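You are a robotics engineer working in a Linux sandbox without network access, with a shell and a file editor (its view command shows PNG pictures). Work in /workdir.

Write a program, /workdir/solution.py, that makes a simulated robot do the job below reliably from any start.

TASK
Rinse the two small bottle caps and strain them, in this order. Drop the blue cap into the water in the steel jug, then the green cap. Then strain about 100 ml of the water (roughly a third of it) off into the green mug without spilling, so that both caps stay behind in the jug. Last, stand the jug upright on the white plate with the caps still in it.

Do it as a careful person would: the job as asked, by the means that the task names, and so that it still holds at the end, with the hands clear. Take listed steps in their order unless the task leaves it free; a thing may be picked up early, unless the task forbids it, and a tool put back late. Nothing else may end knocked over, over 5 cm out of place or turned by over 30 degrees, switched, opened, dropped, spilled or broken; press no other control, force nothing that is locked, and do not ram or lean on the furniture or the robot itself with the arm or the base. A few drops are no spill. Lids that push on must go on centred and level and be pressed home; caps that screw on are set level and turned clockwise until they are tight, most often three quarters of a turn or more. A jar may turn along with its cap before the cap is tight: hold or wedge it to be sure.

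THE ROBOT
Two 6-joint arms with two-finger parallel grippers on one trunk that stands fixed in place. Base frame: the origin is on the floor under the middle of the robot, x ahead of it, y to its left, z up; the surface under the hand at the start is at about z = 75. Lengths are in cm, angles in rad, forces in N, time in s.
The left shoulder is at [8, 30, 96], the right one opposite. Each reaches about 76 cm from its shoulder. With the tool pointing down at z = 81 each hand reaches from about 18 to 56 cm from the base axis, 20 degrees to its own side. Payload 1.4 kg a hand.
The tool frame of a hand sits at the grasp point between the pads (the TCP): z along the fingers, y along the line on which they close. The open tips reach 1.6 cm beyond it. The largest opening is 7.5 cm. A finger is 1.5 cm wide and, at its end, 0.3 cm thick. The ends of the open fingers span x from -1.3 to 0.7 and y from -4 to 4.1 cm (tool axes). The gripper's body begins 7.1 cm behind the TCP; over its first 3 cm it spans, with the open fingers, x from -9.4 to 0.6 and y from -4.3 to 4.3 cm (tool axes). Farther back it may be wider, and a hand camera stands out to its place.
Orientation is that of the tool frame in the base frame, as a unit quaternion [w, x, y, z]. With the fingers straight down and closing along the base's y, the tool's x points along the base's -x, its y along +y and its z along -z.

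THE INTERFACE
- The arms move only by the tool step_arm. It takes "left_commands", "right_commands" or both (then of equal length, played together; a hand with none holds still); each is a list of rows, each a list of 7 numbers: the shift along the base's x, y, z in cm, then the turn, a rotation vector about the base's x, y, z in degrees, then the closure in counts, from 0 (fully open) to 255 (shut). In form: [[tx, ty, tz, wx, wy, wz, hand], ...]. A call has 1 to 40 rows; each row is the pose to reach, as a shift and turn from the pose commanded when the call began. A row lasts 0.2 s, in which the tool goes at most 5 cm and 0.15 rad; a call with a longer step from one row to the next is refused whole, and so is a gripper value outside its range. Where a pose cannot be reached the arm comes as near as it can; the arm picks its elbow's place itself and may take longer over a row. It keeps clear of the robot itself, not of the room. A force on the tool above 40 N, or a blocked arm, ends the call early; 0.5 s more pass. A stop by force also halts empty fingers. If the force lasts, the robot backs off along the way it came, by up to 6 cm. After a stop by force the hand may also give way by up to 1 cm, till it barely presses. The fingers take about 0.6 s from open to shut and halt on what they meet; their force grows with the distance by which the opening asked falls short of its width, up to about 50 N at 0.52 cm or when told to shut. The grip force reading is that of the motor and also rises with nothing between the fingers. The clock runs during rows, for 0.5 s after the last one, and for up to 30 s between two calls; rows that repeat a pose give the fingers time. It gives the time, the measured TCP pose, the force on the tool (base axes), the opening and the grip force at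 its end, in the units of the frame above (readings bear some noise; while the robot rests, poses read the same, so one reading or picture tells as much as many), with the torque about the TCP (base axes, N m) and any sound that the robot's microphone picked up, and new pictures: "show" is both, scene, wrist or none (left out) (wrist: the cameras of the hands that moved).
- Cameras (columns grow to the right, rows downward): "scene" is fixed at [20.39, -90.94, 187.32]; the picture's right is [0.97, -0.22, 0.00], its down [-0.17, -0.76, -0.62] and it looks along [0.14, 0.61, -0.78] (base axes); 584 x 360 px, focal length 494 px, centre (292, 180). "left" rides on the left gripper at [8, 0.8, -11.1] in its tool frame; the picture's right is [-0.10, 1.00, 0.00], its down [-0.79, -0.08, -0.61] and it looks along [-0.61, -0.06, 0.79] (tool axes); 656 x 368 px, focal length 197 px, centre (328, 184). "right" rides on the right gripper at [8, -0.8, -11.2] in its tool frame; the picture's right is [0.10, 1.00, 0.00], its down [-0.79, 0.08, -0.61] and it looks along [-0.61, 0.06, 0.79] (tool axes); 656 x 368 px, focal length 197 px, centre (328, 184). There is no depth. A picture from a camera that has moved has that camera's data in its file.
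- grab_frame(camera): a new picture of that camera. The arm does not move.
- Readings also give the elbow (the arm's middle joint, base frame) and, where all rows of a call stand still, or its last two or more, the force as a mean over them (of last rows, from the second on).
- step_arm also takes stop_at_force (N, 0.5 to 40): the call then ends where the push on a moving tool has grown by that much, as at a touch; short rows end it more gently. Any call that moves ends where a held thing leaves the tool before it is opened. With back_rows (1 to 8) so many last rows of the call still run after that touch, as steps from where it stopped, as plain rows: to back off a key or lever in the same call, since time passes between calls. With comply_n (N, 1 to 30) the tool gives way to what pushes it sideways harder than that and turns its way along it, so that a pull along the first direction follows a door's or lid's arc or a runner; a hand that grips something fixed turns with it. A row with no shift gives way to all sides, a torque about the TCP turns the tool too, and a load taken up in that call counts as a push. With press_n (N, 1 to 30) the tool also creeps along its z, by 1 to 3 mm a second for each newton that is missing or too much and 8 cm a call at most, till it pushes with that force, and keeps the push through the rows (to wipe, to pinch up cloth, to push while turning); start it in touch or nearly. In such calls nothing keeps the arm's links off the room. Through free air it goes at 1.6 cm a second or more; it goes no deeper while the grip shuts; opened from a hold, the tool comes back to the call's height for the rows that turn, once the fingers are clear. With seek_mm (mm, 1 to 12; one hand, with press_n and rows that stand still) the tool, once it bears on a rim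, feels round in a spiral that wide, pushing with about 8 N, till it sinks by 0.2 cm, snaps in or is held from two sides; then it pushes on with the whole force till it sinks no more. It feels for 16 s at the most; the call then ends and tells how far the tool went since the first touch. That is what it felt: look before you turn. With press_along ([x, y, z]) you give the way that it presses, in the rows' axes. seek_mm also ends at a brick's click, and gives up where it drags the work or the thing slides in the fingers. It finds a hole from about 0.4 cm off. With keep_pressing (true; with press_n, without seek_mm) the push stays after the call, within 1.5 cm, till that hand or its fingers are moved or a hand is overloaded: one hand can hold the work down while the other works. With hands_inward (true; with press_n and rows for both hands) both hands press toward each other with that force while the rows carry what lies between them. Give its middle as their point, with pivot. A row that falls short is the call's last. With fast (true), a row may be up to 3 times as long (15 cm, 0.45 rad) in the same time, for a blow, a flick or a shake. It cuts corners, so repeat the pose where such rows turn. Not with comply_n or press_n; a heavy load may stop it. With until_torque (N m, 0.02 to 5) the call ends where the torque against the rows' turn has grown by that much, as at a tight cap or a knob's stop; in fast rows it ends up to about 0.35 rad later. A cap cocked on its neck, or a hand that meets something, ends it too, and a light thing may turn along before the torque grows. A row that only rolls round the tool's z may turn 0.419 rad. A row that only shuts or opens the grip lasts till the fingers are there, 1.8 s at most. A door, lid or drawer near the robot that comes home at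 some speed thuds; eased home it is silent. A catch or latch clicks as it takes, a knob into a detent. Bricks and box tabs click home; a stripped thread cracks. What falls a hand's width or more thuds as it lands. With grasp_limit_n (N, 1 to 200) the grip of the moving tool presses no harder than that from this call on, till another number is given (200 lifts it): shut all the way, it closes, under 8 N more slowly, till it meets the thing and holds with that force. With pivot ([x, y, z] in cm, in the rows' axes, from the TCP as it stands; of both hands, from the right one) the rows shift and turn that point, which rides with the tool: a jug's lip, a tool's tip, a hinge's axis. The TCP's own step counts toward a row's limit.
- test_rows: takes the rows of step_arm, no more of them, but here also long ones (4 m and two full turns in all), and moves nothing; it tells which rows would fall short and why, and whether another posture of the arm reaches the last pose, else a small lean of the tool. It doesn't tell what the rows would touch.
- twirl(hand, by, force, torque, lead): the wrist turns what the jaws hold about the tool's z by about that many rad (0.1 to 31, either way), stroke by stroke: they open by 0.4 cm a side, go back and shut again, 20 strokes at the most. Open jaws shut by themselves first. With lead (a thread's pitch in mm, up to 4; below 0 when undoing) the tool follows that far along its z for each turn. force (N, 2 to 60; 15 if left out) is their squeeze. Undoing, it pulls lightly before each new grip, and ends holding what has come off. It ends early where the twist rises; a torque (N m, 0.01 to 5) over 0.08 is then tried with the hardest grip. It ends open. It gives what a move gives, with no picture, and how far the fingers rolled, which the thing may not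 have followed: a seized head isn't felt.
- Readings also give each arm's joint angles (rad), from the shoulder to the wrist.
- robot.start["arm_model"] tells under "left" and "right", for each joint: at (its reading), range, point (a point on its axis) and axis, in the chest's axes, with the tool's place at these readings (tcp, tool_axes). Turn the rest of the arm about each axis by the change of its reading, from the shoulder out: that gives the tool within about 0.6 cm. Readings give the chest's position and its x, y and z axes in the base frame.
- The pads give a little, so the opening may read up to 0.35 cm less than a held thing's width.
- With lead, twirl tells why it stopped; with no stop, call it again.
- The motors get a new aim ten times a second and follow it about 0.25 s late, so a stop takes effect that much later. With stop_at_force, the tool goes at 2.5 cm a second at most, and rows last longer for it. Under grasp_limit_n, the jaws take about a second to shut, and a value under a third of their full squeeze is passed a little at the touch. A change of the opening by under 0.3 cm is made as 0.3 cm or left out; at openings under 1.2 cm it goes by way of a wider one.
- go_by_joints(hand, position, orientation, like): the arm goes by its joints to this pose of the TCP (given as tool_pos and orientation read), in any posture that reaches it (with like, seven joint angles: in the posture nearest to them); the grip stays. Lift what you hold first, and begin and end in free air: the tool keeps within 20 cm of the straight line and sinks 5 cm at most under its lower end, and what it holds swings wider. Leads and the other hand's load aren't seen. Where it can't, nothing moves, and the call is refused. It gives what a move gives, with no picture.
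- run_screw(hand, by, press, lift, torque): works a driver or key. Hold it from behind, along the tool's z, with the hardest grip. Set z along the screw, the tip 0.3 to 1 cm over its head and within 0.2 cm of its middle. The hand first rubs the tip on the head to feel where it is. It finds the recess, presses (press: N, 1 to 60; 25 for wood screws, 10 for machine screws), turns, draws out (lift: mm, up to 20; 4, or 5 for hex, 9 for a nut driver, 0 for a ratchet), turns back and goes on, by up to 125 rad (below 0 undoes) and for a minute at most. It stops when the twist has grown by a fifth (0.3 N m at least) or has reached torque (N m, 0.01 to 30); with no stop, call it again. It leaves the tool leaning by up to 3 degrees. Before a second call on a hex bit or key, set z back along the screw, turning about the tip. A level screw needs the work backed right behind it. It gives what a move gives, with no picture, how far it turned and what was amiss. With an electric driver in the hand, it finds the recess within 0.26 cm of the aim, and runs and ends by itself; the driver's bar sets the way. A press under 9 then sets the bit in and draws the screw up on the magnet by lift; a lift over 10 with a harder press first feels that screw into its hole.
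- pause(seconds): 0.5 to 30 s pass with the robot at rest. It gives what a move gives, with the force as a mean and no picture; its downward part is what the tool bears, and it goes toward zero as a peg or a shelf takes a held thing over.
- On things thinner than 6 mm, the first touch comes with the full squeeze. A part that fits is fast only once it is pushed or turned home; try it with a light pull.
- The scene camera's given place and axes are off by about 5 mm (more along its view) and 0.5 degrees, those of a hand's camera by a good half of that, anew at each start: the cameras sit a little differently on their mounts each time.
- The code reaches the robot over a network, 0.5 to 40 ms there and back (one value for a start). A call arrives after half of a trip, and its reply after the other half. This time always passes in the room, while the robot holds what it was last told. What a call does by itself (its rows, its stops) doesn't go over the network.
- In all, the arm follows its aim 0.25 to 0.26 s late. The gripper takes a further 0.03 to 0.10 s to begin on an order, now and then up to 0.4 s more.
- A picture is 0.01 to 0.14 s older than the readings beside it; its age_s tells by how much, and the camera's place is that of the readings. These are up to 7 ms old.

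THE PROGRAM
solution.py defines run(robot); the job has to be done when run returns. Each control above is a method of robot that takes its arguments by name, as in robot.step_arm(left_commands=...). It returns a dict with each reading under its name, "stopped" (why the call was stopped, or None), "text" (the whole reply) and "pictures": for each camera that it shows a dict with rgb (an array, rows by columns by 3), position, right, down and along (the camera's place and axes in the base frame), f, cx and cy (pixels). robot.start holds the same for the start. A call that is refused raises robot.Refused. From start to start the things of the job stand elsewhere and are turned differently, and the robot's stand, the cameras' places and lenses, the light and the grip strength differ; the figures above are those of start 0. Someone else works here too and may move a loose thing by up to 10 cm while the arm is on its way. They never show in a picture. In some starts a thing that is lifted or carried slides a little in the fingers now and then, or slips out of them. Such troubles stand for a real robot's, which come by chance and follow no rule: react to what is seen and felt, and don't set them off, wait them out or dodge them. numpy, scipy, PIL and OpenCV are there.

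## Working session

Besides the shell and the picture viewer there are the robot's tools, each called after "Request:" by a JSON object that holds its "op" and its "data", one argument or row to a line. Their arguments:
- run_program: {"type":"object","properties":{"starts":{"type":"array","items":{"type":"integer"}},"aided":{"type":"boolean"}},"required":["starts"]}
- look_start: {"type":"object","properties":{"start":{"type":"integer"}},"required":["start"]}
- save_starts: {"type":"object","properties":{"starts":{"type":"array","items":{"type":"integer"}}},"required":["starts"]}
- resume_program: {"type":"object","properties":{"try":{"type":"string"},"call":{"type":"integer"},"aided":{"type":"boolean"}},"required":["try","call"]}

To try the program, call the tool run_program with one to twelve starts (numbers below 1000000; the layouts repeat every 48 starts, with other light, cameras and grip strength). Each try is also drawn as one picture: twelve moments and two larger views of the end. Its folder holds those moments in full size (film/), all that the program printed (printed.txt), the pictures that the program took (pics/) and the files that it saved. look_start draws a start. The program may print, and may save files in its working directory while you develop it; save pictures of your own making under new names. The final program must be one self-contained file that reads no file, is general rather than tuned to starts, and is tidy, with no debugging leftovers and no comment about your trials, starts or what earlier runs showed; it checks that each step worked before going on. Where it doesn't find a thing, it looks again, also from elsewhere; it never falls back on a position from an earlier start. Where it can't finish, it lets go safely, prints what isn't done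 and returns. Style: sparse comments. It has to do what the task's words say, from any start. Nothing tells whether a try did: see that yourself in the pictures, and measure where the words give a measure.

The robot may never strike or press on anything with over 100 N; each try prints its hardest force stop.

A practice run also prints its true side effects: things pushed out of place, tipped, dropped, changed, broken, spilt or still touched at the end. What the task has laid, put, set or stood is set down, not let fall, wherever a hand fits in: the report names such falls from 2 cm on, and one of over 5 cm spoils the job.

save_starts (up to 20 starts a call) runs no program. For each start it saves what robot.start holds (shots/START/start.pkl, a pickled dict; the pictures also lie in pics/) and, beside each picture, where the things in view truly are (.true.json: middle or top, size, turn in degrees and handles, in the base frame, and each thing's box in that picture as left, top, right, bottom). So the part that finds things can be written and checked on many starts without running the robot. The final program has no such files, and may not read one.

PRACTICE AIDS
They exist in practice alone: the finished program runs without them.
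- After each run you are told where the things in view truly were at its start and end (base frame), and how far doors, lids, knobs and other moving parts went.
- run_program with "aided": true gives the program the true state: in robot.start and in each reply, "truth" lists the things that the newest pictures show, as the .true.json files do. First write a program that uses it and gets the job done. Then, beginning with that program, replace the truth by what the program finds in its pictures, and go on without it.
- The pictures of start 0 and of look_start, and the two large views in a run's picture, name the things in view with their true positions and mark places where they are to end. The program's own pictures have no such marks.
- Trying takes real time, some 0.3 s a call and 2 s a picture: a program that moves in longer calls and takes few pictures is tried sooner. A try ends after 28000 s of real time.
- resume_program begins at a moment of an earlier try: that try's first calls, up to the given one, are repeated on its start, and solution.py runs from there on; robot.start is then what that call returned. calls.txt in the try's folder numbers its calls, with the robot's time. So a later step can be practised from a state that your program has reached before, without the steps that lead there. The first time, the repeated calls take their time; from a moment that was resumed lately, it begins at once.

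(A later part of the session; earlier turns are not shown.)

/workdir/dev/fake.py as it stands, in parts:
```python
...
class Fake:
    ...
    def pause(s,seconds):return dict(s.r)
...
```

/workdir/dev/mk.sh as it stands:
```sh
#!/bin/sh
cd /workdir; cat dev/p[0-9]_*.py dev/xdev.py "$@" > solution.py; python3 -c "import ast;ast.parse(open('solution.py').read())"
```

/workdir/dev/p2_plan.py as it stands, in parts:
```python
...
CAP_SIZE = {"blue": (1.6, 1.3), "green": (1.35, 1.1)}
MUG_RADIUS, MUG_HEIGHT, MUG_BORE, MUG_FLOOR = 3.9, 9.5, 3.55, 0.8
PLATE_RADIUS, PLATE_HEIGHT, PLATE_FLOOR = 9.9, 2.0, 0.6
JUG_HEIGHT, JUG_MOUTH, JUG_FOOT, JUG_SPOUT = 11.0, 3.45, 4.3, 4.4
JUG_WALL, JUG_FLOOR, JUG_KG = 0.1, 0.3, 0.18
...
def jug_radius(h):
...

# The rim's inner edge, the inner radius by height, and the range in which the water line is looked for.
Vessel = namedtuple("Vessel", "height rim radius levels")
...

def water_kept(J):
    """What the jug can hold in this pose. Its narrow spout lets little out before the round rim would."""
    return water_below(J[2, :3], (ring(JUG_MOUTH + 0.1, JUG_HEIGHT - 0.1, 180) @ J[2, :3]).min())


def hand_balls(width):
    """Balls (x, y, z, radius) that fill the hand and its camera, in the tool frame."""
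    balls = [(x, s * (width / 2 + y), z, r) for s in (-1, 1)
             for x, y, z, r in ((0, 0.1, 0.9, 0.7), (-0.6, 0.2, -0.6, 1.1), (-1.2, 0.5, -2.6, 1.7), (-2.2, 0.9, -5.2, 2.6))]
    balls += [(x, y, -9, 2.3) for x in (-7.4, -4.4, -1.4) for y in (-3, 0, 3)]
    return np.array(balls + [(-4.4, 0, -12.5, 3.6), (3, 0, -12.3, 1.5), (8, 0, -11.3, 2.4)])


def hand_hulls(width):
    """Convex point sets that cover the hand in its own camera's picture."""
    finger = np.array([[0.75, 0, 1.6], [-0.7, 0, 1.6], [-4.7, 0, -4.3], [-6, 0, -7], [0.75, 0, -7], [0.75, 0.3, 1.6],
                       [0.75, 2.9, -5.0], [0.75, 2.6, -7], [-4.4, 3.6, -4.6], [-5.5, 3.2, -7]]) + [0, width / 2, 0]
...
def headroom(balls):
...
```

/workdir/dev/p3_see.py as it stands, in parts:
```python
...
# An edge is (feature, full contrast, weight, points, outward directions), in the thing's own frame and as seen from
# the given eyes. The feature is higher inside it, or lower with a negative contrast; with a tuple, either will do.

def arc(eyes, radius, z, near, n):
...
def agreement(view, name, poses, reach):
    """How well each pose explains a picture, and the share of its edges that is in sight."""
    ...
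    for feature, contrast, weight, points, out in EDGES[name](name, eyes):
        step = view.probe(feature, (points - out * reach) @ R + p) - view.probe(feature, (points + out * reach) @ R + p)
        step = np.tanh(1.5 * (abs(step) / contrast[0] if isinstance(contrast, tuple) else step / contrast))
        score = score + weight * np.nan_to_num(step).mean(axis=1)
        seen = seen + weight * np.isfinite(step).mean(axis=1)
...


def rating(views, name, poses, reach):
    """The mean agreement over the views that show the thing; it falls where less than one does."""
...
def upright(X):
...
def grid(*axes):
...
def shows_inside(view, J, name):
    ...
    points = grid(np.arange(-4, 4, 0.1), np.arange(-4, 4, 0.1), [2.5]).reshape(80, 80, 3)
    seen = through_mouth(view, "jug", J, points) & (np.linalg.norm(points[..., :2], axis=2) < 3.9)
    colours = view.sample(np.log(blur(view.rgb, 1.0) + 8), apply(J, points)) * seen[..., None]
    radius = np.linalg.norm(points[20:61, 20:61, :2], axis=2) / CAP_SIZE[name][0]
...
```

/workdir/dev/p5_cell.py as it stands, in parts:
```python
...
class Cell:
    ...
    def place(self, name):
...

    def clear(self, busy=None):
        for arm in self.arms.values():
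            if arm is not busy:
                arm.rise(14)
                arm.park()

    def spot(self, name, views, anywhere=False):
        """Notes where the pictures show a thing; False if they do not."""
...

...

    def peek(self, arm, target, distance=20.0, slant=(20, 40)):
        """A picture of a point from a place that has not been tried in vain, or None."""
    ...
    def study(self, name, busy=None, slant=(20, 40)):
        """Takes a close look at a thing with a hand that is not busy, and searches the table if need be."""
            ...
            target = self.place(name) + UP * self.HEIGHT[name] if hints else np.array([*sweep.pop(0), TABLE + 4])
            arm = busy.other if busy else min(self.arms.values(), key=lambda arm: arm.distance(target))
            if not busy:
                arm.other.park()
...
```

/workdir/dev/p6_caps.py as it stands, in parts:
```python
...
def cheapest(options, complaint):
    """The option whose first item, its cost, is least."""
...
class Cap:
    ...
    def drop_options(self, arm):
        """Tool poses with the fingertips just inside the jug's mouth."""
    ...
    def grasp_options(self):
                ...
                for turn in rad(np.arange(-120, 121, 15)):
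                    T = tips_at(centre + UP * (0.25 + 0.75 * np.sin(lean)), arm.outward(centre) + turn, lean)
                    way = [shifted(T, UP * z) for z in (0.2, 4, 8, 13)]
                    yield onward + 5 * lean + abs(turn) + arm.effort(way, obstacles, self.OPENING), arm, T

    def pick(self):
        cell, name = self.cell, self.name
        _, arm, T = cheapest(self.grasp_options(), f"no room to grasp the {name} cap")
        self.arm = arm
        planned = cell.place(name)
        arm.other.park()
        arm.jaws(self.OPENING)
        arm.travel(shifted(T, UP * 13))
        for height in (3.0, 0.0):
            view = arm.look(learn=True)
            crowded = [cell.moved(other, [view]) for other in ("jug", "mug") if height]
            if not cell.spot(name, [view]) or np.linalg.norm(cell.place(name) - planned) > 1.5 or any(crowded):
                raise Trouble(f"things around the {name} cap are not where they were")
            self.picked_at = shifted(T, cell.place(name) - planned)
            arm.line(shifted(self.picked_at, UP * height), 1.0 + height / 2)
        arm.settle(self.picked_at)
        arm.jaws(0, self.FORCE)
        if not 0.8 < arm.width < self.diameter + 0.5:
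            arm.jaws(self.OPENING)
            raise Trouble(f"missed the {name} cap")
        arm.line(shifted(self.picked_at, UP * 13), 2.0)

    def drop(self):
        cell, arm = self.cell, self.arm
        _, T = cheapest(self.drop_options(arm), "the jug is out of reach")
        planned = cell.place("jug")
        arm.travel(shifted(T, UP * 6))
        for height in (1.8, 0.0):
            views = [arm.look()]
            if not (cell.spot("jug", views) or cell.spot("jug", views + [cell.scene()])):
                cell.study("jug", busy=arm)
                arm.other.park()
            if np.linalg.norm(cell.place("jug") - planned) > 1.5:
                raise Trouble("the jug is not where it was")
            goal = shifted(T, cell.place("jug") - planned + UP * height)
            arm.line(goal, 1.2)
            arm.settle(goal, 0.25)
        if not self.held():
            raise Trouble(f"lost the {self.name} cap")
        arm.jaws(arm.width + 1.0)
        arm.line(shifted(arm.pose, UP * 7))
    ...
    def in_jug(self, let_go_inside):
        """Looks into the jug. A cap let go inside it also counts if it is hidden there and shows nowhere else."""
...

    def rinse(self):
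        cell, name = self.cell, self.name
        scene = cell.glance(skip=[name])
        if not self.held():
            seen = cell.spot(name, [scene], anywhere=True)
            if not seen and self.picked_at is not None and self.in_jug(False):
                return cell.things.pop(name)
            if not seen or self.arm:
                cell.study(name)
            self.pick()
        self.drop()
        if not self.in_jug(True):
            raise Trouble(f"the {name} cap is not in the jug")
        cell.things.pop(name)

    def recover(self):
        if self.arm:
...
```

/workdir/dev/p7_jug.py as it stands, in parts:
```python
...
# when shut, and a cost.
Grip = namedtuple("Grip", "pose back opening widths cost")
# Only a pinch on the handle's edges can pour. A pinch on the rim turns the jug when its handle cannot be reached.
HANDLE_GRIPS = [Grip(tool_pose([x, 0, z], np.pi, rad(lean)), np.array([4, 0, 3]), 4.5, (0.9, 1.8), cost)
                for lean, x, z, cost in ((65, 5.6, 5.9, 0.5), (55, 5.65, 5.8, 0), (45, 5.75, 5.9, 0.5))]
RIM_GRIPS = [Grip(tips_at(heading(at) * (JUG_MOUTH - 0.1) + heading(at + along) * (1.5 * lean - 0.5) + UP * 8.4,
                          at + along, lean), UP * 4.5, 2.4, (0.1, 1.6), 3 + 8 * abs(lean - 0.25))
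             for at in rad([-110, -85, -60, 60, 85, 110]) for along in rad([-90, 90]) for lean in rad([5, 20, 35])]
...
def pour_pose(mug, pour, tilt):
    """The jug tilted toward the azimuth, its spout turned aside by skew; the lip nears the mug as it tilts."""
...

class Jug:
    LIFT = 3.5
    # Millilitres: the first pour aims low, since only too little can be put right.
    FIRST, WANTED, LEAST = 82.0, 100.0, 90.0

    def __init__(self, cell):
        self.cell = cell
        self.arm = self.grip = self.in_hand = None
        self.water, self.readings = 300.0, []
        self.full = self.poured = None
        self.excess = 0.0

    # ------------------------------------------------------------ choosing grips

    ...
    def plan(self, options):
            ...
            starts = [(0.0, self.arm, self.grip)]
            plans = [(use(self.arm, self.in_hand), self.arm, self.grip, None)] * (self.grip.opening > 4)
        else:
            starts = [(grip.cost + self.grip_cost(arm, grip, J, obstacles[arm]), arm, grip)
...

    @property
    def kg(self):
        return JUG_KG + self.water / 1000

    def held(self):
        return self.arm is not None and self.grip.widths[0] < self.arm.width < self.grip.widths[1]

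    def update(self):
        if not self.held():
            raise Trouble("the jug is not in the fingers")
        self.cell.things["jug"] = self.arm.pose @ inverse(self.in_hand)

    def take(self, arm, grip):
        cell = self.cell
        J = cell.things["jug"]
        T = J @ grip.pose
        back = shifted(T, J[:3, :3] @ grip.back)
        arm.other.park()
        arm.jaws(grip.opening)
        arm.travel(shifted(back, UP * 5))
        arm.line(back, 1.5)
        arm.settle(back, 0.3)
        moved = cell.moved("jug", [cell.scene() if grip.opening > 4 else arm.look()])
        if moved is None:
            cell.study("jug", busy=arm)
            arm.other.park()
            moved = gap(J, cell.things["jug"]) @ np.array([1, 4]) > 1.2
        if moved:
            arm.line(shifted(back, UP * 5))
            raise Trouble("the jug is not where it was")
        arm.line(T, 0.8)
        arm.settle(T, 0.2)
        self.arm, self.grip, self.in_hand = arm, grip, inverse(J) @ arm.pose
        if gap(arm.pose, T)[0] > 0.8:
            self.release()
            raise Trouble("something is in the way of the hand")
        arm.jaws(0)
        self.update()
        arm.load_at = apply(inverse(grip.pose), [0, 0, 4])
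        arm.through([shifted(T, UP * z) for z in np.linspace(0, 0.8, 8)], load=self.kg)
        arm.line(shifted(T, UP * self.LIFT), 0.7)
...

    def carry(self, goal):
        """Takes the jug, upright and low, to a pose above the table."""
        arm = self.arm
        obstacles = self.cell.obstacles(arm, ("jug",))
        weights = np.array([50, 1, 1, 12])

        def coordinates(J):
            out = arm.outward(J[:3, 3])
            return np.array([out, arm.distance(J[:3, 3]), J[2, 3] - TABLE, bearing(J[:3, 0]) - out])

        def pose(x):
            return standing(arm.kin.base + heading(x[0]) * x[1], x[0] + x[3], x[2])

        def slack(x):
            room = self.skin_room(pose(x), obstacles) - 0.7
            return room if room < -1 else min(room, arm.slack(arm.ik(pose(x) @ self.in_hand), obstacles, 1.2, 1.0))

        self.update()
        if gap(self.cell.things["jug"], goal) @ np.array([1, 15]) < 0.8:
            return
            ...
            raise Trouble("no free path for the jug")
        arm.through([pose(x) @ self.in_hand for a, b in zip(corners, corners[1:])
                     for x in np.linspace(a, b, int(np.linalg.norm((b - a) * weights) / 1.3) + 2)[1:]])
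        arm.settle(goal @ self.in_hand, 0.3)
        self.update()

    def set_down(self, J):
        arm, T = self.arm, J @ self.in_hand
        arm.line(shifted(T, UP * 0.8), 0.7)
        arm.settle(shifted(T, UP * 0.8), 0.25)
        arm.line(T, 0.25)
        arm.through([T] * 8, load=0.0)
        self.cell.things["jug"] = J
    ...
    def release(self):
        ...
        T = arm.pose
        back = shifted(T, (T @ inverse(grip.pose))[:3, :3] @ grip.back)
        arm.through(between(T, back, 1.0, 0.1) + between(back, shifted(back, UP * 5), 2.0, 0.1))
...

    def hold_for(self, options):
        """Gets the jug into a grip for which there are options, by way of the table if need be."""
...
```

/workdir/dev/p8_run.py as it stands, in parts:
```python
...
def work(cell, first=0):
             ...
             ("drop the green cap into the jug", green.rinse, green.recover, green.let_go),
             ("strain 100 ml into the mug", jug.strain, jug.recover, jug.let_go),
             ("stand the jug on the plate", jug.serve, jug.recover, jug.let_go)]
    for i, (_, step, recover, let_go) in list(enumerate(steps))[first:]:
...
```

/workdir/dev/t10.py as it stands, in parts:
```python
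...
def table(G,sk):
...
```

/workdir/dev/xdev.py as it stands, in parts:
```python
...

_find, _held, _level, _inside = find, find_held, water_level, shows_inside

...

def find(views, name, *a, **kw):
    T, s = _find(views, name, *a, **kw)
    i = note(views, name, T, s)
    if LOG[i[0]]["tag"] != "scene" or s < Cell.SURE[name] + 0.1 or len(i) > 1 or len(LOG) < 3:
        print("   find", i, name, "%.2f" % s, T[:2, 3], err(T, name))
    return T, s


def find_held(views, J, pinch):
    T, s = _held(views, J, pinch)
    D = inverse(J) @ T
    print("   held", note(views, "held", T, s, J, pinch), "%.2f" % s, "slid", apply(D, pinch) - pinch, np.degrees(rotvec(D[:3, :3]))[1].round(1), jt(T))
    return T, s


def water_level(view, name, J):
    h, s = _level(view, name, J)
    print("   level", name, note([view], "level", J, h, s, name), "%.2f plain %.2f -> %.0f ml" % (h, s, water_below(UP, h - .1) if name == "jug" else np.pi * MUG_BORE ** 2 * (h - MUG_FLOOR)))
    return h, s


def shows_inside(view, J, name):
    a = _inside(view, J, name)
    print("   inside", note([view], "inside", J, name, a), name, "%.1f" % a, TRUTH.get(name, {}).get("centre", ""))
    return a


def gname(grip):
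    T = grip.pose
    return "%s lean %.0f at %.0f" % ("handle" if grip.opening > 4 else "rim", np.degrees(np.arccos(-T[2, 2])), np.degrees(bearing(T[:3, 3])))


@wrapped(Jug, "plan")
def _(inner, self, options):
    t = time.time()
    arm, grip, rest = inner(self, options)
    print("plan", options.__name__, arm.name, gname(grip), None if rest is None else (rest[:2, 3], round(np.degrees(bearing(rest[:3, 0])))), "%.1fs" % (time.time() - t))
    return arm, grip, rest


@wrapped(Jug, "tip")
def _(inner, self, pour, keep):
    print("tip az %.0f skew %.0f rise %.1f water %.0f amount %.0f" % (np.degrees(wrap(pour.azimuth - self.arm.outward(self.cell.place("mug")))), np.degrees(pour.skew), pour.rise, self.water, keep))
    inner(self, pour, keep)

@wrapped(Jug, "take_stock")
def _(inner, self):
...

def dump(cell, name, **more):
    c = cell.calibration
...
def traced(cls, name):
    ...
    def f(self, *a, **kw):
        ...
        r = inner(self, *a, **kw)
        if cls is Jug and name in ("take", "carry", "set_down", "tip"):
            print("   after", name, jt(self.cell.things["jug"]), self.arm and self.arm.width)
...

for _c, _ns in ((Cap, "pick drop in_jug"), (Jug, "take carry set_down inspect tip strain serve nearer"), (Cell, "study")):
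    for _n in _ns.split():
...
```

```bash
cd /workdir && mkdir -p dev/old && cp dev/p?_*.py dev/xdev.py dev/old/ && python3 - <<'E'
import re
def sub(path, old, new):
    s=open(path).read(); assert s.count(old)==1,(path,old,s.count(old)); open(path,'w').write(s.replace(old,new))
def cut(path, a, b, new):
    s=open(path).read(); i=s.index(a); j=s.index(b,i) if b else len(s); open(path,'w').write(s[:i]+new+s[j:])

# ---- shapes
p='dev/p2_plan.py'
cut(p,"# The rim's inner edge, the inner","def hand_balls",'''def water_kept(J):
    """Millilitres that the jug can hold in this pose. Its narrow spout lets little out before the round rim would."""
    up = J[2, :3]
    level = (ring(JUG_MOUTH + 0.1, JUG_HEIGHT - 0.1, 180) @ up).min()
    z = np.arange(JUG_FLOOR + 0.025, JUG_HEIGHT, 0.05)
    r = jug_radius(z) - JUG_WALL
    s = np.clip((level - up[2] * z) / (np.hypot(up[0], up[1]) + 1e-4) / r, -1, 1)
    return 0.05 * np.sum(r * r * (np.arccos(-s) + s * np.sqrt(1 - s * s)))


def drooped(angle):
    """The motion of a jug that slides by turning about the pads on its handle, spout downward."""
    return turned(np.eye(4), [0, -angle, 0], np.array([7.4, 0, 8.0]))


''')

# ---- seeing
p='dev/p3_see.py'
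sub(p,'''        step = view.probe(feature, (points - out * reach) @ R + p) - view.probe(feature, (points + out * reach) @ R + p)
        step = np.tanh(1.5 * (abs(step) / contrast[0] if isinstance(contrast, tuple) else step / contrast))
''','''        inner, outer = (view.probe(feature, (points + side * out * reach) @ R + p) for side in (-1, 1))
        if isinstance(contrast, tuple):
            step = abs(inner - outer) / contrast[0]
        elif contrast < 0:
            step = (inner - np.maximum(outer, view.probe(feature, points @ R + p))) / contrast
        else:
            step = (inner - outer) / contrast
        step = np.tanh(1.5 * step)
''')
sub(p,'''the given eyes. The feature is higher inside it, or lower with a negative contrast; with a tuple, either will do.
''','''the given eyes. The feature is higher inside it. With a negative contrast it is higher outside or on the edge itself;
# with a tuple, on either side.
''')
cut(p,"def find(views","def shows_inside",'''def find(views, name, around=None, span=12.0, yaw=None):
    """The best standing pose of a thing and its rating, anywhere on the table or around a place."""
    step = 0.7 if name in CAP_SIZE else 1.0
    low, high = ((16, -55), (92, 58)) if around is None else (around[:2] - span, around[:2] + span + 0.01)
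    X = grid(np.arange(low[0], high[0], step), np.arange(low[1], high[1], step), [TABLE], [yaw or 0.0])
    reach = 0.8 * step
    X = X[np.argsort(-rating(views, name, upright(X), reach))[:40]]
    turn = rad(15) * (name in ("jug", "mug") and yaw is None)
    if turn:
        X = (X[:, None] + grid([0], [0], [0], np.arange(24) * turn)).reshape(-1, 4)
    for keep in (30, 12, 6, 3, 2, 1):
        X = X[np.argsort(-rating(views, name, upright(X), reach))[:keep]]
        step, turn, reach = step * 0.5, turn * 0.55, max(reach * 0.6, 0.2)
        around = np.array([-1, 0, 1])
        X = (X[:, None] + grid(around * step, around * step, [0], around * turn if turn else [0])).reshape(-1, 4)
    poses = upright(X)
    best = poses[np.argmax(rating(views, name, poses, reach))]
    return best, rating(views, name, best[None], 0.6 if name == "plate" else 0.4)[0]


def find_near(views, name, T):
    """The best pose close to T with the same heading, its rating, and the share of the thing that is hidden."""
    T, score = find(views, name, T[:3, 3], 0.5, bearing(T[:3, 0]))
    return T, score, max(1 - sum(agreement(view, name, T[None], 0.4)[1][0] for view in views) / 0.8, 0)


def jug_droop(view, expected):
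    """The droop that explains where the holding hand's camera, placed in the jug's frame, sees the jug's foot."""
    angles = expected + rad(np.arange(-7, 17, 0.2))
    foot = np.array([heading(a) * JUG_FOOT for a in np.linspace(-1, 1, 61)])
    strip = view.sample(np.log(view.rgb + 10), np.array([apply(drooped(a), foot) for a in angles]))
    edge = np.tanh(np.linalg.norm(np.gradient(blur(strip, 1.0), axis=0), axis=2) / 0.1).mean(axis=1)
    k = np.argmax((edge - 0.6 * abs(angles - expected))[:-16])
    if edge[k] < np.median(edge) + 0.12:
        return None
    # The foot is bevelled, and only its outer side looks the same in any light.
    fall = np.maximum(-np.gradient(edge), 0)[k:k + 16] * (edge[k:k + 16] < 0.75 * edge[k])
    return np.average(angles[k:k + 16], weights=fall ** 2 + 1e-9)


def through_mouth(view, T, radius, height, points):
    """Whether points inside a vessel, given in its frame, can be seen through its mouth."""
    eye = apply(inverse(T), view.eye)
    at_rim = points + (eye - points) * (height - points[..., 2:]) / (eye[2] - points[..., 2:])
    inside = np.hypot(at_rim[..., 0], at_rim[..., 1]) < radius - 0.3
    return inside & (view.sample(view.free, apply(T, points)) > 0)


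def fit_bore(view, T):
    """The mug's pose, shifted a little so that the inner edge of its rim matches this one picture."""
    points, out = ring(MUG_BORE, MUG_HEIGHT, 90), ring(1, 0, 90)
    grey = np.where(view.free, blur(view.rgb.mean(axis=2), 0.7), np.float32("nan"))
    for reach in (0.5, 0.3, 0.2):
        offsets = np.arange(-reach, reach + 0.01, 0.02)
        across = apply(T, points[:, None] + out[:, None] * offsets[:, None])
        slope = np.nan_to_num(np.gradient(blur(view.sample(grey, across), 1.0), axis=1))
        seen, weight = offsets[np.argmax(slope, axis=1)], np.clip(20 * slope.max(axis=1), 0, 16)
        x = least_squares(lambda x: np.r_[np.arcsinh((out[:, :2] @ x - seen) * weight), x / 0.4], np.zeros(2)).x
        T = shifted(T, T[:3, :2] @ x)
    return T


MUG_LEVELS = np.arange(1.0, 5.1, 0.05)


def blue_steps(view, T):
    """For each level, how much bluer the mug's far wall is below it than above; NaN where it is out of sight."""
    T, half = fit_bore(view, T), 14
    heights = MUG_LEVELS[0] + 0.05 * np.arange(-half, len(MUG_LEVELS) + half)
    around = bearing(apply(inverse(T), view.eye)) + np.pi + np.linspace(-1, 1, 41)
    wall = np.array([heading(a) * MUG_BORE for a in around]) + heights[:, None, None] * UP
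    r, _, b = cv2.split(view.sample(np.log(view.rgb + 8), apply(T, wall)))
    tint = np.where(through_mouth(view, T, MUG_BORE, MUG_HEIGHT, wall), cv2.blur(b - r, (5, 1)), np.nan)
    kernel = np.clip(np.arange(half, -half - 1, -1) / 5, -1, 1)
    steps = sliding_window_view(tint, len(kernel), axis=0) @ kernel / kernel[:half].sum()
    return np.array([np.nanmedian(row) if np.isfinite(row).sum() >= 10 else np.nan for row in steps])


def mug_water(curves):
    """The millilitres that blue steps from several pictures show, 0 if there is no water line, or None if in doubt."""
    counts = np.isfinite(curves).sum(axis=0)
    steps = np.nansum(curves, axis=0) / np.maximum(counts, 2)
    k = np.argmax(steps)
    near = abs(MUG_LEVELS - MUG_LEVELS[k]) < 0.9
    if steps[k] < 0.04:
        return 0.0 if counts[8:].min() > 2 else None
    if steps[~near].max() > 0.7 * steps[k] or counts[max(k - 4, 0)] < 2:
        return None
    level = np.average(MUG_LEVELS[near], weights=np.maximum(steps[near] - 0.7 * steps[k], 0))
    return np.pi * MUG_BORE ** 2 * (level - MUG_FLOOR)


''')
sub(p,'''    seen = through_mouth(view, "jug", J, points) & (np.linalg.norm(points[..., :2], axis=2) < 3.9)
''','''    seen = through_mouth(view, J, JUG_MOUTH - JUG_WALL, JUG_HEIGHT, points)
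    seen &= np.linalg.norm(points[..., :2], axis=2) < 3.9
''')
sub('dev/p2_plan.py',"MUG_FLOOR = 3.9, 9.5, 3.55, 0.8","MUG_FLOOR = 3.9, 9.5, 3.55, 0.85")

# ---- cell
p='dev/p5_cell.py'
cut(p,"    def spot(self","    def peek(self",'''    def nearest(self, point):
        return min(self.arms.values(), key=lambda arm: arm.distance(point))

    def unobstructed(self, name, views):
        """The pictures with what other tall things cover masked."""
        tall = {other: T for other, T in self.things.items() if other != name and other in ("jug", "mug")}
        return [view.without(tall) for view in views]

    def spot(self, name, views, anywhere=False):
        """Notes where the pictures show a thing; False if they do not."""
        views = self.unobstructed(name, views)
        known = name in self.things
        T, score = find(views, name, self.place(name) if known else None)
        if score < self.SURE[name] and known and anywhere:
            T, score = find(views, name)
        if score > self.SURE[name]:
            self.note(name, T)
        return score > self.SURE[name]

    def moved(self, name, views):
        """Whether the pictures show that a thing has left its place. Its new place is noted if they show that too."""
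        views, before, sure = self.unobstructed(name, views), self.things[name], self.SURE[name]
        near, credit, hidden = find_near(views, name, before)
        if credit > sure and gap(near, before)[0] > 1.2:
            self.note(name, near)
        credit += 1.2 * sure * hidden
        T, score = find(views, name, before[:3, 3])
        if score > max(sure, credit + 0.15) and gap(T, before)[0] > 1.2:
            self.note(name, T)
        return self.things[name] is not before or credit < 0.6 * sure

    def glance(self, skip=(), busy=None):
        """Keeps track of things, and tells whether any has been moved."""
        scene, changed = self.scene(), False
        for name, before in list(self.things.items()):
            if name not in skip and self.moved(name, [scene]):
                if self.things[name] is before and name not in CAP_SIZE:
                    self.study(name, busy)
                changed |= gap(self.things[name], before)[0] > 1.2
        return changed

''')
sub(p,"            arm = busy.other if busy else min(self.arms.values(), key=lambda arm: arm.distance(target))\n","            arm = busy.other if busy else self.nearest(target)\n")

# ---- caps
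p='dev/p6_caps.py'
sub(p,'''                    T = tips_at(centre + UP * (0.25 + 0.75 * np.sin(lean)), arm.outward(centre) + turn, lean)
                    way = [shifted(T, UP * z) for z in (0.2, 4, 8, 13)]
                    yield onward + 5 * lean + abs(turn) + arm.effort(way, obstacles, self.OPENING), arm, T
''','''                    # A leaning finger meets the cap with the lower corner of its tip.
                    azimuth = arm.outward(centre) + turn
                    T = tips_at(centre + UP * 0.25 + (UP + heading(azimuth)) * 0.75 * np.sin(lean), azimuth, lean)
                    way = [shifted(T, UP * z) for z in (0.2, 4, 8, 13)]
                    cost = onward + 5 * lean + abs(turn) + arm.effort(way, obstacles, self.OPENING)
                    yield cost, arm, T, 13 - 6 * lean
''')
cut(p,"    def pick(self)","        if not self.held():\n            raise Trouble(f\"lost",'''    def pick(self):
        cell, name = self.cell, self.name
        _, arm, T, hover = cheapest(self.grasp_options(), f"no room to grasp the {name} cap")
        self.arm = arm
        planned = cell.place(name)
        arm.other.park()
        arm.jaws(self.OPENING)
        arm.travel(shifted(T, UP * hover))
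        if cell.glance([name], arm):
            raise Trouble(f"things around the {name} cap are not where they were")
        arm.other.park()
        for height in (3.0, 0.0):
            if not cell.spot(name, [arm.look(learn=True)]) or np.linalg.norm(cell.place(name) - planned) > 1.5:
                raise Trouble(f"the {name} cap is not where it was")
            self.picked_at = shifted(T, cell.place(name) - planned)
            arm.line(shifted(self.picked_at, UP * height), 1.0 + height / 2)
        arm.settle(self.picked_at)
        arm.jaws(0, self.FORCE)
        if not 0.8 < arm.width < self.diameter + 0.5:
            arm.jaws(self.OPENING)
            raise Trouble(f"missed the {name} cap")
        arm.line(shifted(self.picked_at, UP * 13), 2.0)

    def drop(self):
        cell, arm = self.cell, self.arm
        cell.glance([self.name], arm)
        arm.other.park()
        _, T = cheapest(self.drop_options(arm), "the jug is out of reach")
        planned = cell.things["jug"]
        arm.travel(shifted(T, UP * 6))
        J, score, _ = find_near([arm.look()], "jug", planned)
        if score < cell.SURE["jug"] or gap(J, planned)[0] > 1.2:
            if not cell.spot("jug", [cell.scene()]):
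                cell.study("jug", busy=arm)
                arm.other.park()
            J = cell.things["jug"]
            if gap(J, planned)[0] > 1.5:
                raise Trouble("the jug is not where it was")
        goal = shifted(T, J[:3, 3] - planned[:3, 3])
        for height in (1.8, 0.0):
            arm.line(shifted(goal, UP * height), 1.2)
            arm.settle(shifted(goal, UP * height), 0.25)
''')
cut(p,"    def rinse(self)","    def recover",'''    def rinse(self):
        cell, name = self.cell, self.name
        if not self.held():
            cell.glance()
            if self.arm or name not in cell.things:
                seen = cell.spot(name, [cell.scene()], anywhere=True)
                if not seen and self.picked_at is not None and self.in_jug(False):
                    return cell.things.pop(name)
                cell.study(name)
            self.pick()
        self.drop()
        if not self.in_jug(True):
            raise Trouble(f"the {name} cap is not in the jug")
        cell.things.pop(name)

''')

# ---- jug
p='dev/p7_jug.py'
cut(p,"class Jug:","    # ------------------------------------------------------------ choosing",'''class Jug:
    LIFT = 3.5
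    # Millilitres. Only too little can be put right, so the first pour assumes a well filled jug.
    WANTED, LEAST, FULLEST = 100.0, 88.0, 345.0

    def __init__(self, cell):
        self.cell = cell
        self.arm = self.grip = self.as_taken = self.camera = self.first_droop = None
        self.droop = 0.0
        self.water, self.poured, self.measured = self.FULLEST, 0.0, True

''')
sub(p,'''            plans = [(use(self.arm, self.in_hand), self.arm, self.grip, None)] * (self.grip.opening > 4)
''','''            plans = [(use(self.arm, self.in_hand), self.arm, self.grip, None)] * self.grip.on_handle
''')
sub(p,'Grip = namedtuple("Grip", "pose back opening widths cost")','Grip = namedtuple("Grip", "on_handle pose back opening widths cost")')
sub(p,'HANDLE_GRIPS = [Grip(tool_pose(','HANDLE_GRIPS = [Grip(True, tool_pose(')
sub(p,'''RIM_GRIPS = [Grip(tips_at(heading(at) * (JUG_MOUTH - 0.1) + heading(at + along) * (1.5 * lean - 0.5) + UP * 8.4,
                          at + along, lean), UP * 4.5,''','''RIM_GRIPS = [Grip(False, tips_at(heading(at) * (JUG_MOUTH - 0.1) + heading(at + along) * (1.5 * lean - 0.5) + UP * 8.4,
                                 at + along, lean), UP * 4.5,''')
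cut(p,"    @property\n    def kg","    def carry(self",'''    @property
    def in_hand(self):
        """The tool's pose in the jug's frame."""
        return inverse(drooped(self.droop)) @ self.as_taken

    def held(self):
        return self.arm is not None and self.grip.widths[0] < self.arm.width < self.grip.widths[1]

    def update(self):
        """Notes where the held jug is, by the holding hand's picture of how it hangs. Gives that picture."""
        if not self.held():
            raise Trouble("the jug is not in the fingers")
        view = self.arm.look()
        if self.grip.on_handle:
            own = copy.copy(view)
            own.pose = self.camera
            seen = jug_droop(own, (self.first_droop or 0) + self.droop)
            if self.first_droop is None:
                self.first_droop = seen
            elif seen is not None and abs(seen - self.first_droop - self.droop) > rad(1.2):
                self.droop = seen - self.first_droop
        self.cell.things["jug"] = self.arm.pose @ inverse(self.in_hand)
        return view

    def take(self, arm, grip):
        cell = self.cell
        J = cell.things["jug"]
        T = J @ grip.pose
        back = shifted(T, J[:3, :3] @ grip.back)
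        arm.other.park()
        arm.jaws(grip.opening)
        arm.travel(shifted(back, UP * 5))
        arm.line(back, 1.5)
        arm.settle(back, 0.3)
        if cell.moved("jug", [cell.scene()] + [arm.look()] * (not grip.on_handle)):
            arm.line(shifted(back, UP * 5))
            raise Trouble("the jug is not where it was")
        arm.line(T, 0.8)
        arm.settle(T, 0.2)
        self.arm, self.grip, self.droop, self.first_droop = arm, grip, 0.0, None
        self.as_taken = inverse(J) @ arm.pose
        self.camera = self.as_taken @ arm.mount
        if gap(arm.pose, T)[0] > 0.8:
            self.release()
            raise Trouble("something is in the way of the hand")
        arm.jaws(0)
        self.update()
        arm.load_at = apply(inverse(grip.pose), [0, 0, 4])
        arm.through([shifted(T, UP * z) for z in np.linspace(0, 0.8, 8)], load=JUG_KG + 0.3 - self.poured / 1000)
        arm.line(shifted(T, UP * self.LIFT), 0.7)
        arm.settle(shifted(T, UP * self.LIFT), 0.3)
        self.update()

''')
sub(p,'''        arm.through([pose(x) @ self.in_hand for a, b in zip(corners, corners[1:])
                     for x in np.linspace(a, b, int(np.linalg.norm((b - a) * weights) / 1.3) + 2)[1:]])
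        arm.settle(goal @ self.in_hand, 0.3)
        self.update()
''','''        way = [pose(x) for a, b in zip(corners, corners[1:])
               for x in np.linspace(a, b, int(np.linalg.norm((b - a) * weights) / 1.3) + 2)[1:]]
        for stretch in np.array_split(way, len(way) // 16 + 1):
            arm.through(stretch @ self.in_hand)
            self.update()
        arm.settle(goal @ self.in_hand, 0.3)
        self.update()
''')
sub(p,'''        arm, T = self.arm, J @ self.in_hand
        arm.line(shifted(T, UP * 0.8), 0.7)
        arm.settle(shifted(T, UP * 0.8), 0.25)
        arm.line(T, 0.25)
''','''        arm = self.arm

        def tool():
            """The tool's pose with the jug at J, on its toe if it droops so far that the hand would touch the table."""
            hand = hand_balls(arm.width)
            for lean in rad(np.arange(0, 25, 2)):
                T = J @ turned(self.in_hand, [0, -lean, 0], np.array([-JUG_FOOT, 0, 0]))
                if headroom(np.column_stack([apply(T, hand[:, :3]), hand[:, 3]])) > 0.4:
                    break
            return T

        arm.line(shifted(tool(), UP * 1.2), 0.7)
        self.update()
        T = tool()
        arm.settle(shifted(T, UP * 0.8), 0.25)
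        arm.line(T, 0.25)
''')
sub(p,"(T @ inverse(grip.pose))[:3, :3] @ grip.back)","self.cell.things[\"jug\"][:3, :3] @ grip.back)")
cut(p,"    def hold_for(self",None,'''    def put_down(self):
        """Stands the jug at the nearest free place."""
        self.update()
        J, obstacles = self.cell.things["jug"], self.cell.obstacles(self.arm, ("jug",), alone=True)
        self.arm.other.park()
        for P in sorted(self.resting_places(), key=lambda P: gap(P, J) @ np.array([1, 10])):
            if self.grip_cost(self.arm, self.grip, P, obstacles) < 5:
                self.carry(shifted(P, UP * self.LIFT))
                return self.set_down(P)
        raise Trouble("no free place for the jug")

    def hold_for(self, options):
        """Gets the jug into a grip for which there are options, by way of the table if need be."""
        cell = self.cell
        if self.arm and self.droop > rad(10):
            self.put_down()
        for _ in range(4):
            cell.glance(["jug"], self.arm)
            if not self.arm:
                cell.study("jug")
            arm, grip, rest = self.plan(options)
            arm.other.park()
            if not self.arm:
                self.take(arm, grip)
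            if rest is None:
                return
            self.carry(shifted(rest, UP * self.LIFT))
            cell.glance(["jug"], arm)
            if self.skin_room(rest, cell.obstacles(arm, ("jug",))) > 1:
                self.set_down(rest)
        raise Trouble("no grip on the jug will do")

    # ------------------------------------------------------------ water

    def gauge(self, arm):
        """The millilitres in the mug as this hand sees them from several sides, or None."""
        cell, curves = self.cell, []
        cell.visits = []
        for _ in range(4):
            view = cell.peek(arm, cell.place("mug") + UP * 8, 20.0, (22, 38))
            if view is None or not cell.spot("mug", [view]):
                break
            curves.append(blue_steps(cell.unobstructed("mug", [view])[0], cell.things["mug"]))
            water = mug_water(curves)
            if water is not None:
                return water
        return None

    def measure(self):
        """Looks into the mug, with the jug put down if the free hand cannot."""
        cell = self.cell
        water = self.arm and self.gauge(self.arm.other)
        if water is None:
            if self.arm:
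                self.put_down()
            cell.study("mug")
            water = self.gauge(cell.nearest(cell.place("mug")))
        if water is None or water == 0 and self.water < 200:
            raise Trouble("cannot see the water in the mug")
        self.poured, self.measured = water, True

    def tip(self, pour, keep):
        """Tilts the jug over the mug till it can hold only that much, and rights it again."""
        cell, arm, mug = self.cell, self.arm, self.cell.place("mug")
        tilts = rad(np.arange(72, 37, -1))
        holds = [water_kept(pour_pose(mug, pour, tilt)) for tilt in tilts]
        dry, nearly, last = np.interp([self.water + 55, keep + 28, keep], holds, tilts)

        def tilt():
            return np.arccos(min((arm.pose @ inverse(self.in_hand))[2, 2], 1))

        def sweep(goal, step):
            angles = np.linspace(tilt(), goal, int(abs(goal - tilt()) / rad(step)) + 2)[1:]
            poses = [pour_pose(mug, pour, angle) @ self.in_hand for angle in angles]
            arm.through(poses)
            return poses[-1]

        try:
            sweep(dry - rad(6), 2.2)
            self.update()
            arm.settle(sweep(dry, 1.5))
            if cell.moved("mug", [self.update(), cell.scene()]):
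                raise Trouble("the mug is not where it was")
            self.measured = False
            sweep(nearly, 0.7)
            self.update()
            if tilt() < last:
                arm.settle(sweep(last, 0.7), 0.12)
                cell.last = cell.robot.pause(seconds=2.5)
                self.update()
                self.water = min(self.water, water_kept(cell.things["jug"]))
        finally:
            if self.held():
                sweep(max(tilt() - rad(12), 0), 1.5)
                sweep(min(tilt(), rad(20)), 2.2)
                self.update()
                arm.settle(sweep(0, 2.2), 0.3)
        self.update()

    def strain(self):
        cell = self.cell
        for _ in range(6):
            if not self.measured:
                self.measure()
            if self.poured > self.LEAST:
                return print(f"about {self.poured:.0f} ml are in the mug")
            self.hold_for(self.pour_options)
            _, pour = cheapest(self.pour_options(self.arm, self.in_hand), "the mug is out of reach")
            self.carry(pour_pose(cell.place("mug"), pour, 0))
            if not cell.moved("mug", [self.update(), cell.scene()]):
                # A mug that seems empty after a pour may hold a little.
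                unseen = 40 * (self.water < self.FULLEST and not self.poured)
                self.tip(pour, self.water - 0.95 * (self.WANTED - self.poured - unseen))
        raise Trouble("too little water came out")

    def serve(self):
        cell = self.cell
        if self.arm or not self.near_plate() or not self.on_plate():
            self.hold_for(self.plate_options)
            _, J = cheapest(self.plate_options(self.arm, self.in_hand), "the plate is out of reach")
            self.carry(shifted(J, UP * self.LIFT))
            if cell.moved("plate", [cell.scene()]):
                raise Trouble("the plate is not where it was")
            self.set_down(J)
            if not self.on_plate():
                raise Trouble("the jug does not stand on the plate")

    def near_plate(self):
        return np.linalg.norm((self.cell.place("jug") - self.cell.place("plate"))[:2]) < 3.5

    def on_plate(self):
        view = self.cell.study("jug", slant=(0, 12))
        self.cell.moved("plate", [view, self.cell.scene()])
        return self.near_plate()

    def recover(self):
        if self.held():
            self.put_down()
        elif self.arm:
            self.release()
        self.cell.clear()
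''')
p='dev/p8_run.py'
sub(p,"jug.strain, jug.recover, jug.let_go","jug.strain, jug.recover, jug.recover")
sub(p,"jug.serve, jug.recover, jug.let_go","jug.serve, jug.recover, jug.recover")
sub('dev/p5_cell.py','''    def clear(self, busy=None):
        for arm in self.arms.values():
            if arm is not busy:
                arm.rise(14)
                arm.park()
''','''    def clear(self):
        for arm in self.arms.values():
            arm.rise(14)
            arm.park()
''')

# ---- dev layer
p='dev/xdev.py'
sub(p,"_find, _held, _level, _inside = find, find_held, water_level, shows_inside","_find, _near, _droop, _steps, _water, _inside = find, find_near, jug_droop, blue_steps, mug_water, shows_inside")
cut(p,"def find(views, name, *a","def shows_inside",'''def find(views, name, *a, **kw):
    T, s = _find(views, name, *a, **kw)
    i = note(views, name, T, s)
    if len(a) < 3 and not QUIET:
        print("   find", i, name, "%.2f" % s, T[:2, 3], err(T, name))
    return T, s


QUIET = []


def find_near(views, name, T):
    r = _near(views, name, T)
    if not QUIET:
        print("   near", [getattr(v, "index", -1) for v in views], name, "%.2f hidden %.2f" % r[1:], r[0][:2, 3] - T[:2, 3], err(r[0], name))
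    return r


@wrapped(Cell, "moved")
def _(inner, self, name, views):
    QUIET.append(1)
    before = self.things[name]
    r = inner(self, name, views)
    QUIET.pop()
    _, s, h = _near(self.unobstructed(name, views), name, before)
    if r or s + 1.2 * self.SURE[name] * h < self.SURE[name] or len(views) > 1:
        print("   moved?", [v.index for v in views], name, r, "near %.2f hidden %.2f" % (s, h), self.place(name)[:2] - before[:2, 3], err(self.things[name], name))
    return r


def jug_droop(view, expected):
    a = _droop(view, expected)
    note([view], "droop", view.pose, expected, a)
    DROOP[0] = a
    return a


DROOP = [None]


@wrapped(Jug, "update")
def _(inner, self):
    DROOP[0] = None
    v = inner(self)
    t = TRUTH.get("jug", {})
    J = self.cell.things["jug"]
    print("   hang", v.index, "seen", None if DROOP[0] is None or self.first_droop is None else round(np.degrees(DROOP[0] - self.first_droop), 1), "droop %.1f tilt %.1f" % (np.degrees(self.droop), np.degrees(np.arccos(min(1, J[2, 2])))),
          "true", t.get("tilt"), t and np.subtract(apply(J, [1.85, 0, 5.5]), t["centre"]))
    return v


def blue_steps(view, T):
    c = _steps(view, T)
    s = np.nan_to_num(c)
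    print("   steps", note([view], "steps", T, c), "peak %.3f at %.0f ml, from %.1f" % (s.max(), 39.6 * (MUG_LEVELS[np.argmax(s)] - MUG_FLOOR), MUG_LEVELS[np.argmax(np.isfinite(c))]))
    return c


''')
sub(p,'''    print("tip az %.0f skew %.0f rise %.1f water %.0f amount %.0f"''','''    print("tip az %.0f skew %.0f rise %.1f water %.0f keep %.0f"''')
cut(p,'@wrapped(Jug, "take_stock")',"def dump",'''@wrapped(Jug, "measure")
def _(inner, self):
    inner(self)
    print("MUG %.0f kept %.0f sum %.0f" % (self.poured, self.water, self.poured + self.water))


''')
sub(p,'"handle" if grip.opening > 4 else "rim"','"handle" if grip.on_handle else "rim"')
sub(p,'"take carry set_down inspect tip strain serve nearer"','"take carry set_down put_down measure tip strain serve"')
sub(p,'''        if cls is Jug and name in ("take", "carry", "set_down", "tip"):''','''        if cls is Jug and name in ("set_down",):''')
E
dev/mk.sh dev/x10.py; python3 -m pyflakes solution.py 2>/dev/null | head; cat dev/plan_test.py | head -40
```

```text
import sys;sys.path.insert(0,'dev')
from lib import *
import types
def tp(T,n):
    t=T[n];c=np.array(t['centre'])-heading(rad(t['yaw']))*(1.85 if n in('jug','mug') else 0);return standing(c,rad(t['yaw']))
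def gname(grip):
    T = grip.pose
    return "%s%.0f@%.0f" % ("H" if grip.opening > 4 else "R", np.degrees(np.arccos(-T[2, 2])), np.degrees(bearing(T[:3, 3])))
def mk(s):
    d,T=shot(s);cell=Cell(types.SimpleNamespace(start=d));[cell.note(n,tp(T,n)) for n in T];return cell
def story(cell):
    out=[]
    for n in('blue','green'):
        c,a,T=cheapest(Cap(cell,n).grasp_options(),n);out.append('%s %s%.0f c%.0f'%(n[0],a.name[0],np.degrees(np.arccos(-T[2,2])),c));del cell.things[n]
    jug=Jug(cell)
    for opt in(jug.pour_options,jug.plate_options):
        for _ in range(3):
            a,g,rest=jug.plan(opt);out.append(a.name[0]+gname(g))
            if rest is None:
                jug.arm,jug.grip,jug.in_hand=a,g,g.pose;break
            cell.things['jug']=rest;jug.arm=None;out.append('->%s %.0f'%(rest[:2,3],np.degrees(bearing(rest[:3,0]))))
        c,p=cheapest(opt(a,g.pose),'x')
        if isinstance(p,Pour):
            out.append('POUR az%.0f sk%.0f r%.1f c%.1f |'%(np.degrees(p.azimuth-a.outward(cell.place('mug'))),np.degrees(p.skew),p.rise,c));cell.things['jug']=pour_pose(cell.place('mug'),p,0)
        else: out.append('PLATE c%.1f'%c)
    return out
if __name__=='__main__':
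  for s in eval(sys.argv[1]):
    t=time.time()
    try: print(s,*story(mk(s)),'%.0fs'%(time.time()-t),flush=True)
    except Trouble as e: print(s,'TROUBLE',e,flush=True)
```

```bash
cd /workdir; ls; ls dev; wc -l dev/p[0-9]_*.py dev/xdev.py; cat dev/mk.sh
```

```text
dev
pics
runs
shots
solution.py
start0
camerr.py
crop.png
crop.py
fake.py
kin.py
lib.py
m_right_0.png
m_scene_0.png
m_scene_12.png
mk.sh
mont.py
old
ortho.py
p0_geom.py
p1_cal.py
p2_plan.py
p3_see.py
p4_arm.py
p5_cell.py
p6_caps.py
p7_jug.py
p8_run.py
plan_test.py
reg0.py
shots23.pkl
shots6.pkl
t1.py
t10.py
t11.py
t12.py
t13.py
t14.py
t15.py
t16.py
t16b.py
t17.py
t18.py
t19.py
t2.py
t20.py
t21.py
t22.py
t23.py
t24.py
t25.py
t26.py
t27.py
t28.py
t29.py
t3.py
t30.py
t31.py
t32.py
t33.py
t34.py
t35.py
t36.py
t37.py
t38.py
t39.py
t4.py
t40.py
t41.py
t42.py
t43.py
t44.py
t45.py
t46.py
t47.py
t48.py
t49.py
t5.py
t50.py
t51.py
t52.py
t53.py
t54.py
t6.py
t7.py
t8.py
t9.py
tab.py
truepose.py
v.png
v.py
vf.py
views.pkl
x1.py
x10.py
x11.py
x12.py
x2.py
x3.py
x4.py
x5.py
x6.py
x7.py
x8.py
x9.py
xbase.py
xcell.py
xdev.py
z.png
  181 dev/p0_geom.py
  271 dev/p1_cal.py
  139 dev/p2_plan.py
  199 dev/p3_see.py
  223 dev/p4_arm.py
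  150 dev/p5_cell.py
  134 dev/p6_caps.py
  380 dev/p7_jug.py
   39 dev/p8_run.py
  300 dev/xdev.py
 2016 total
#!/bin/sh
cd /workdir; cat dev/p[0-9]_*.py dev/xdev.py "$@" > solution.py; python3 -c "import ast;ast.parse(open('solution.py').read())"
```

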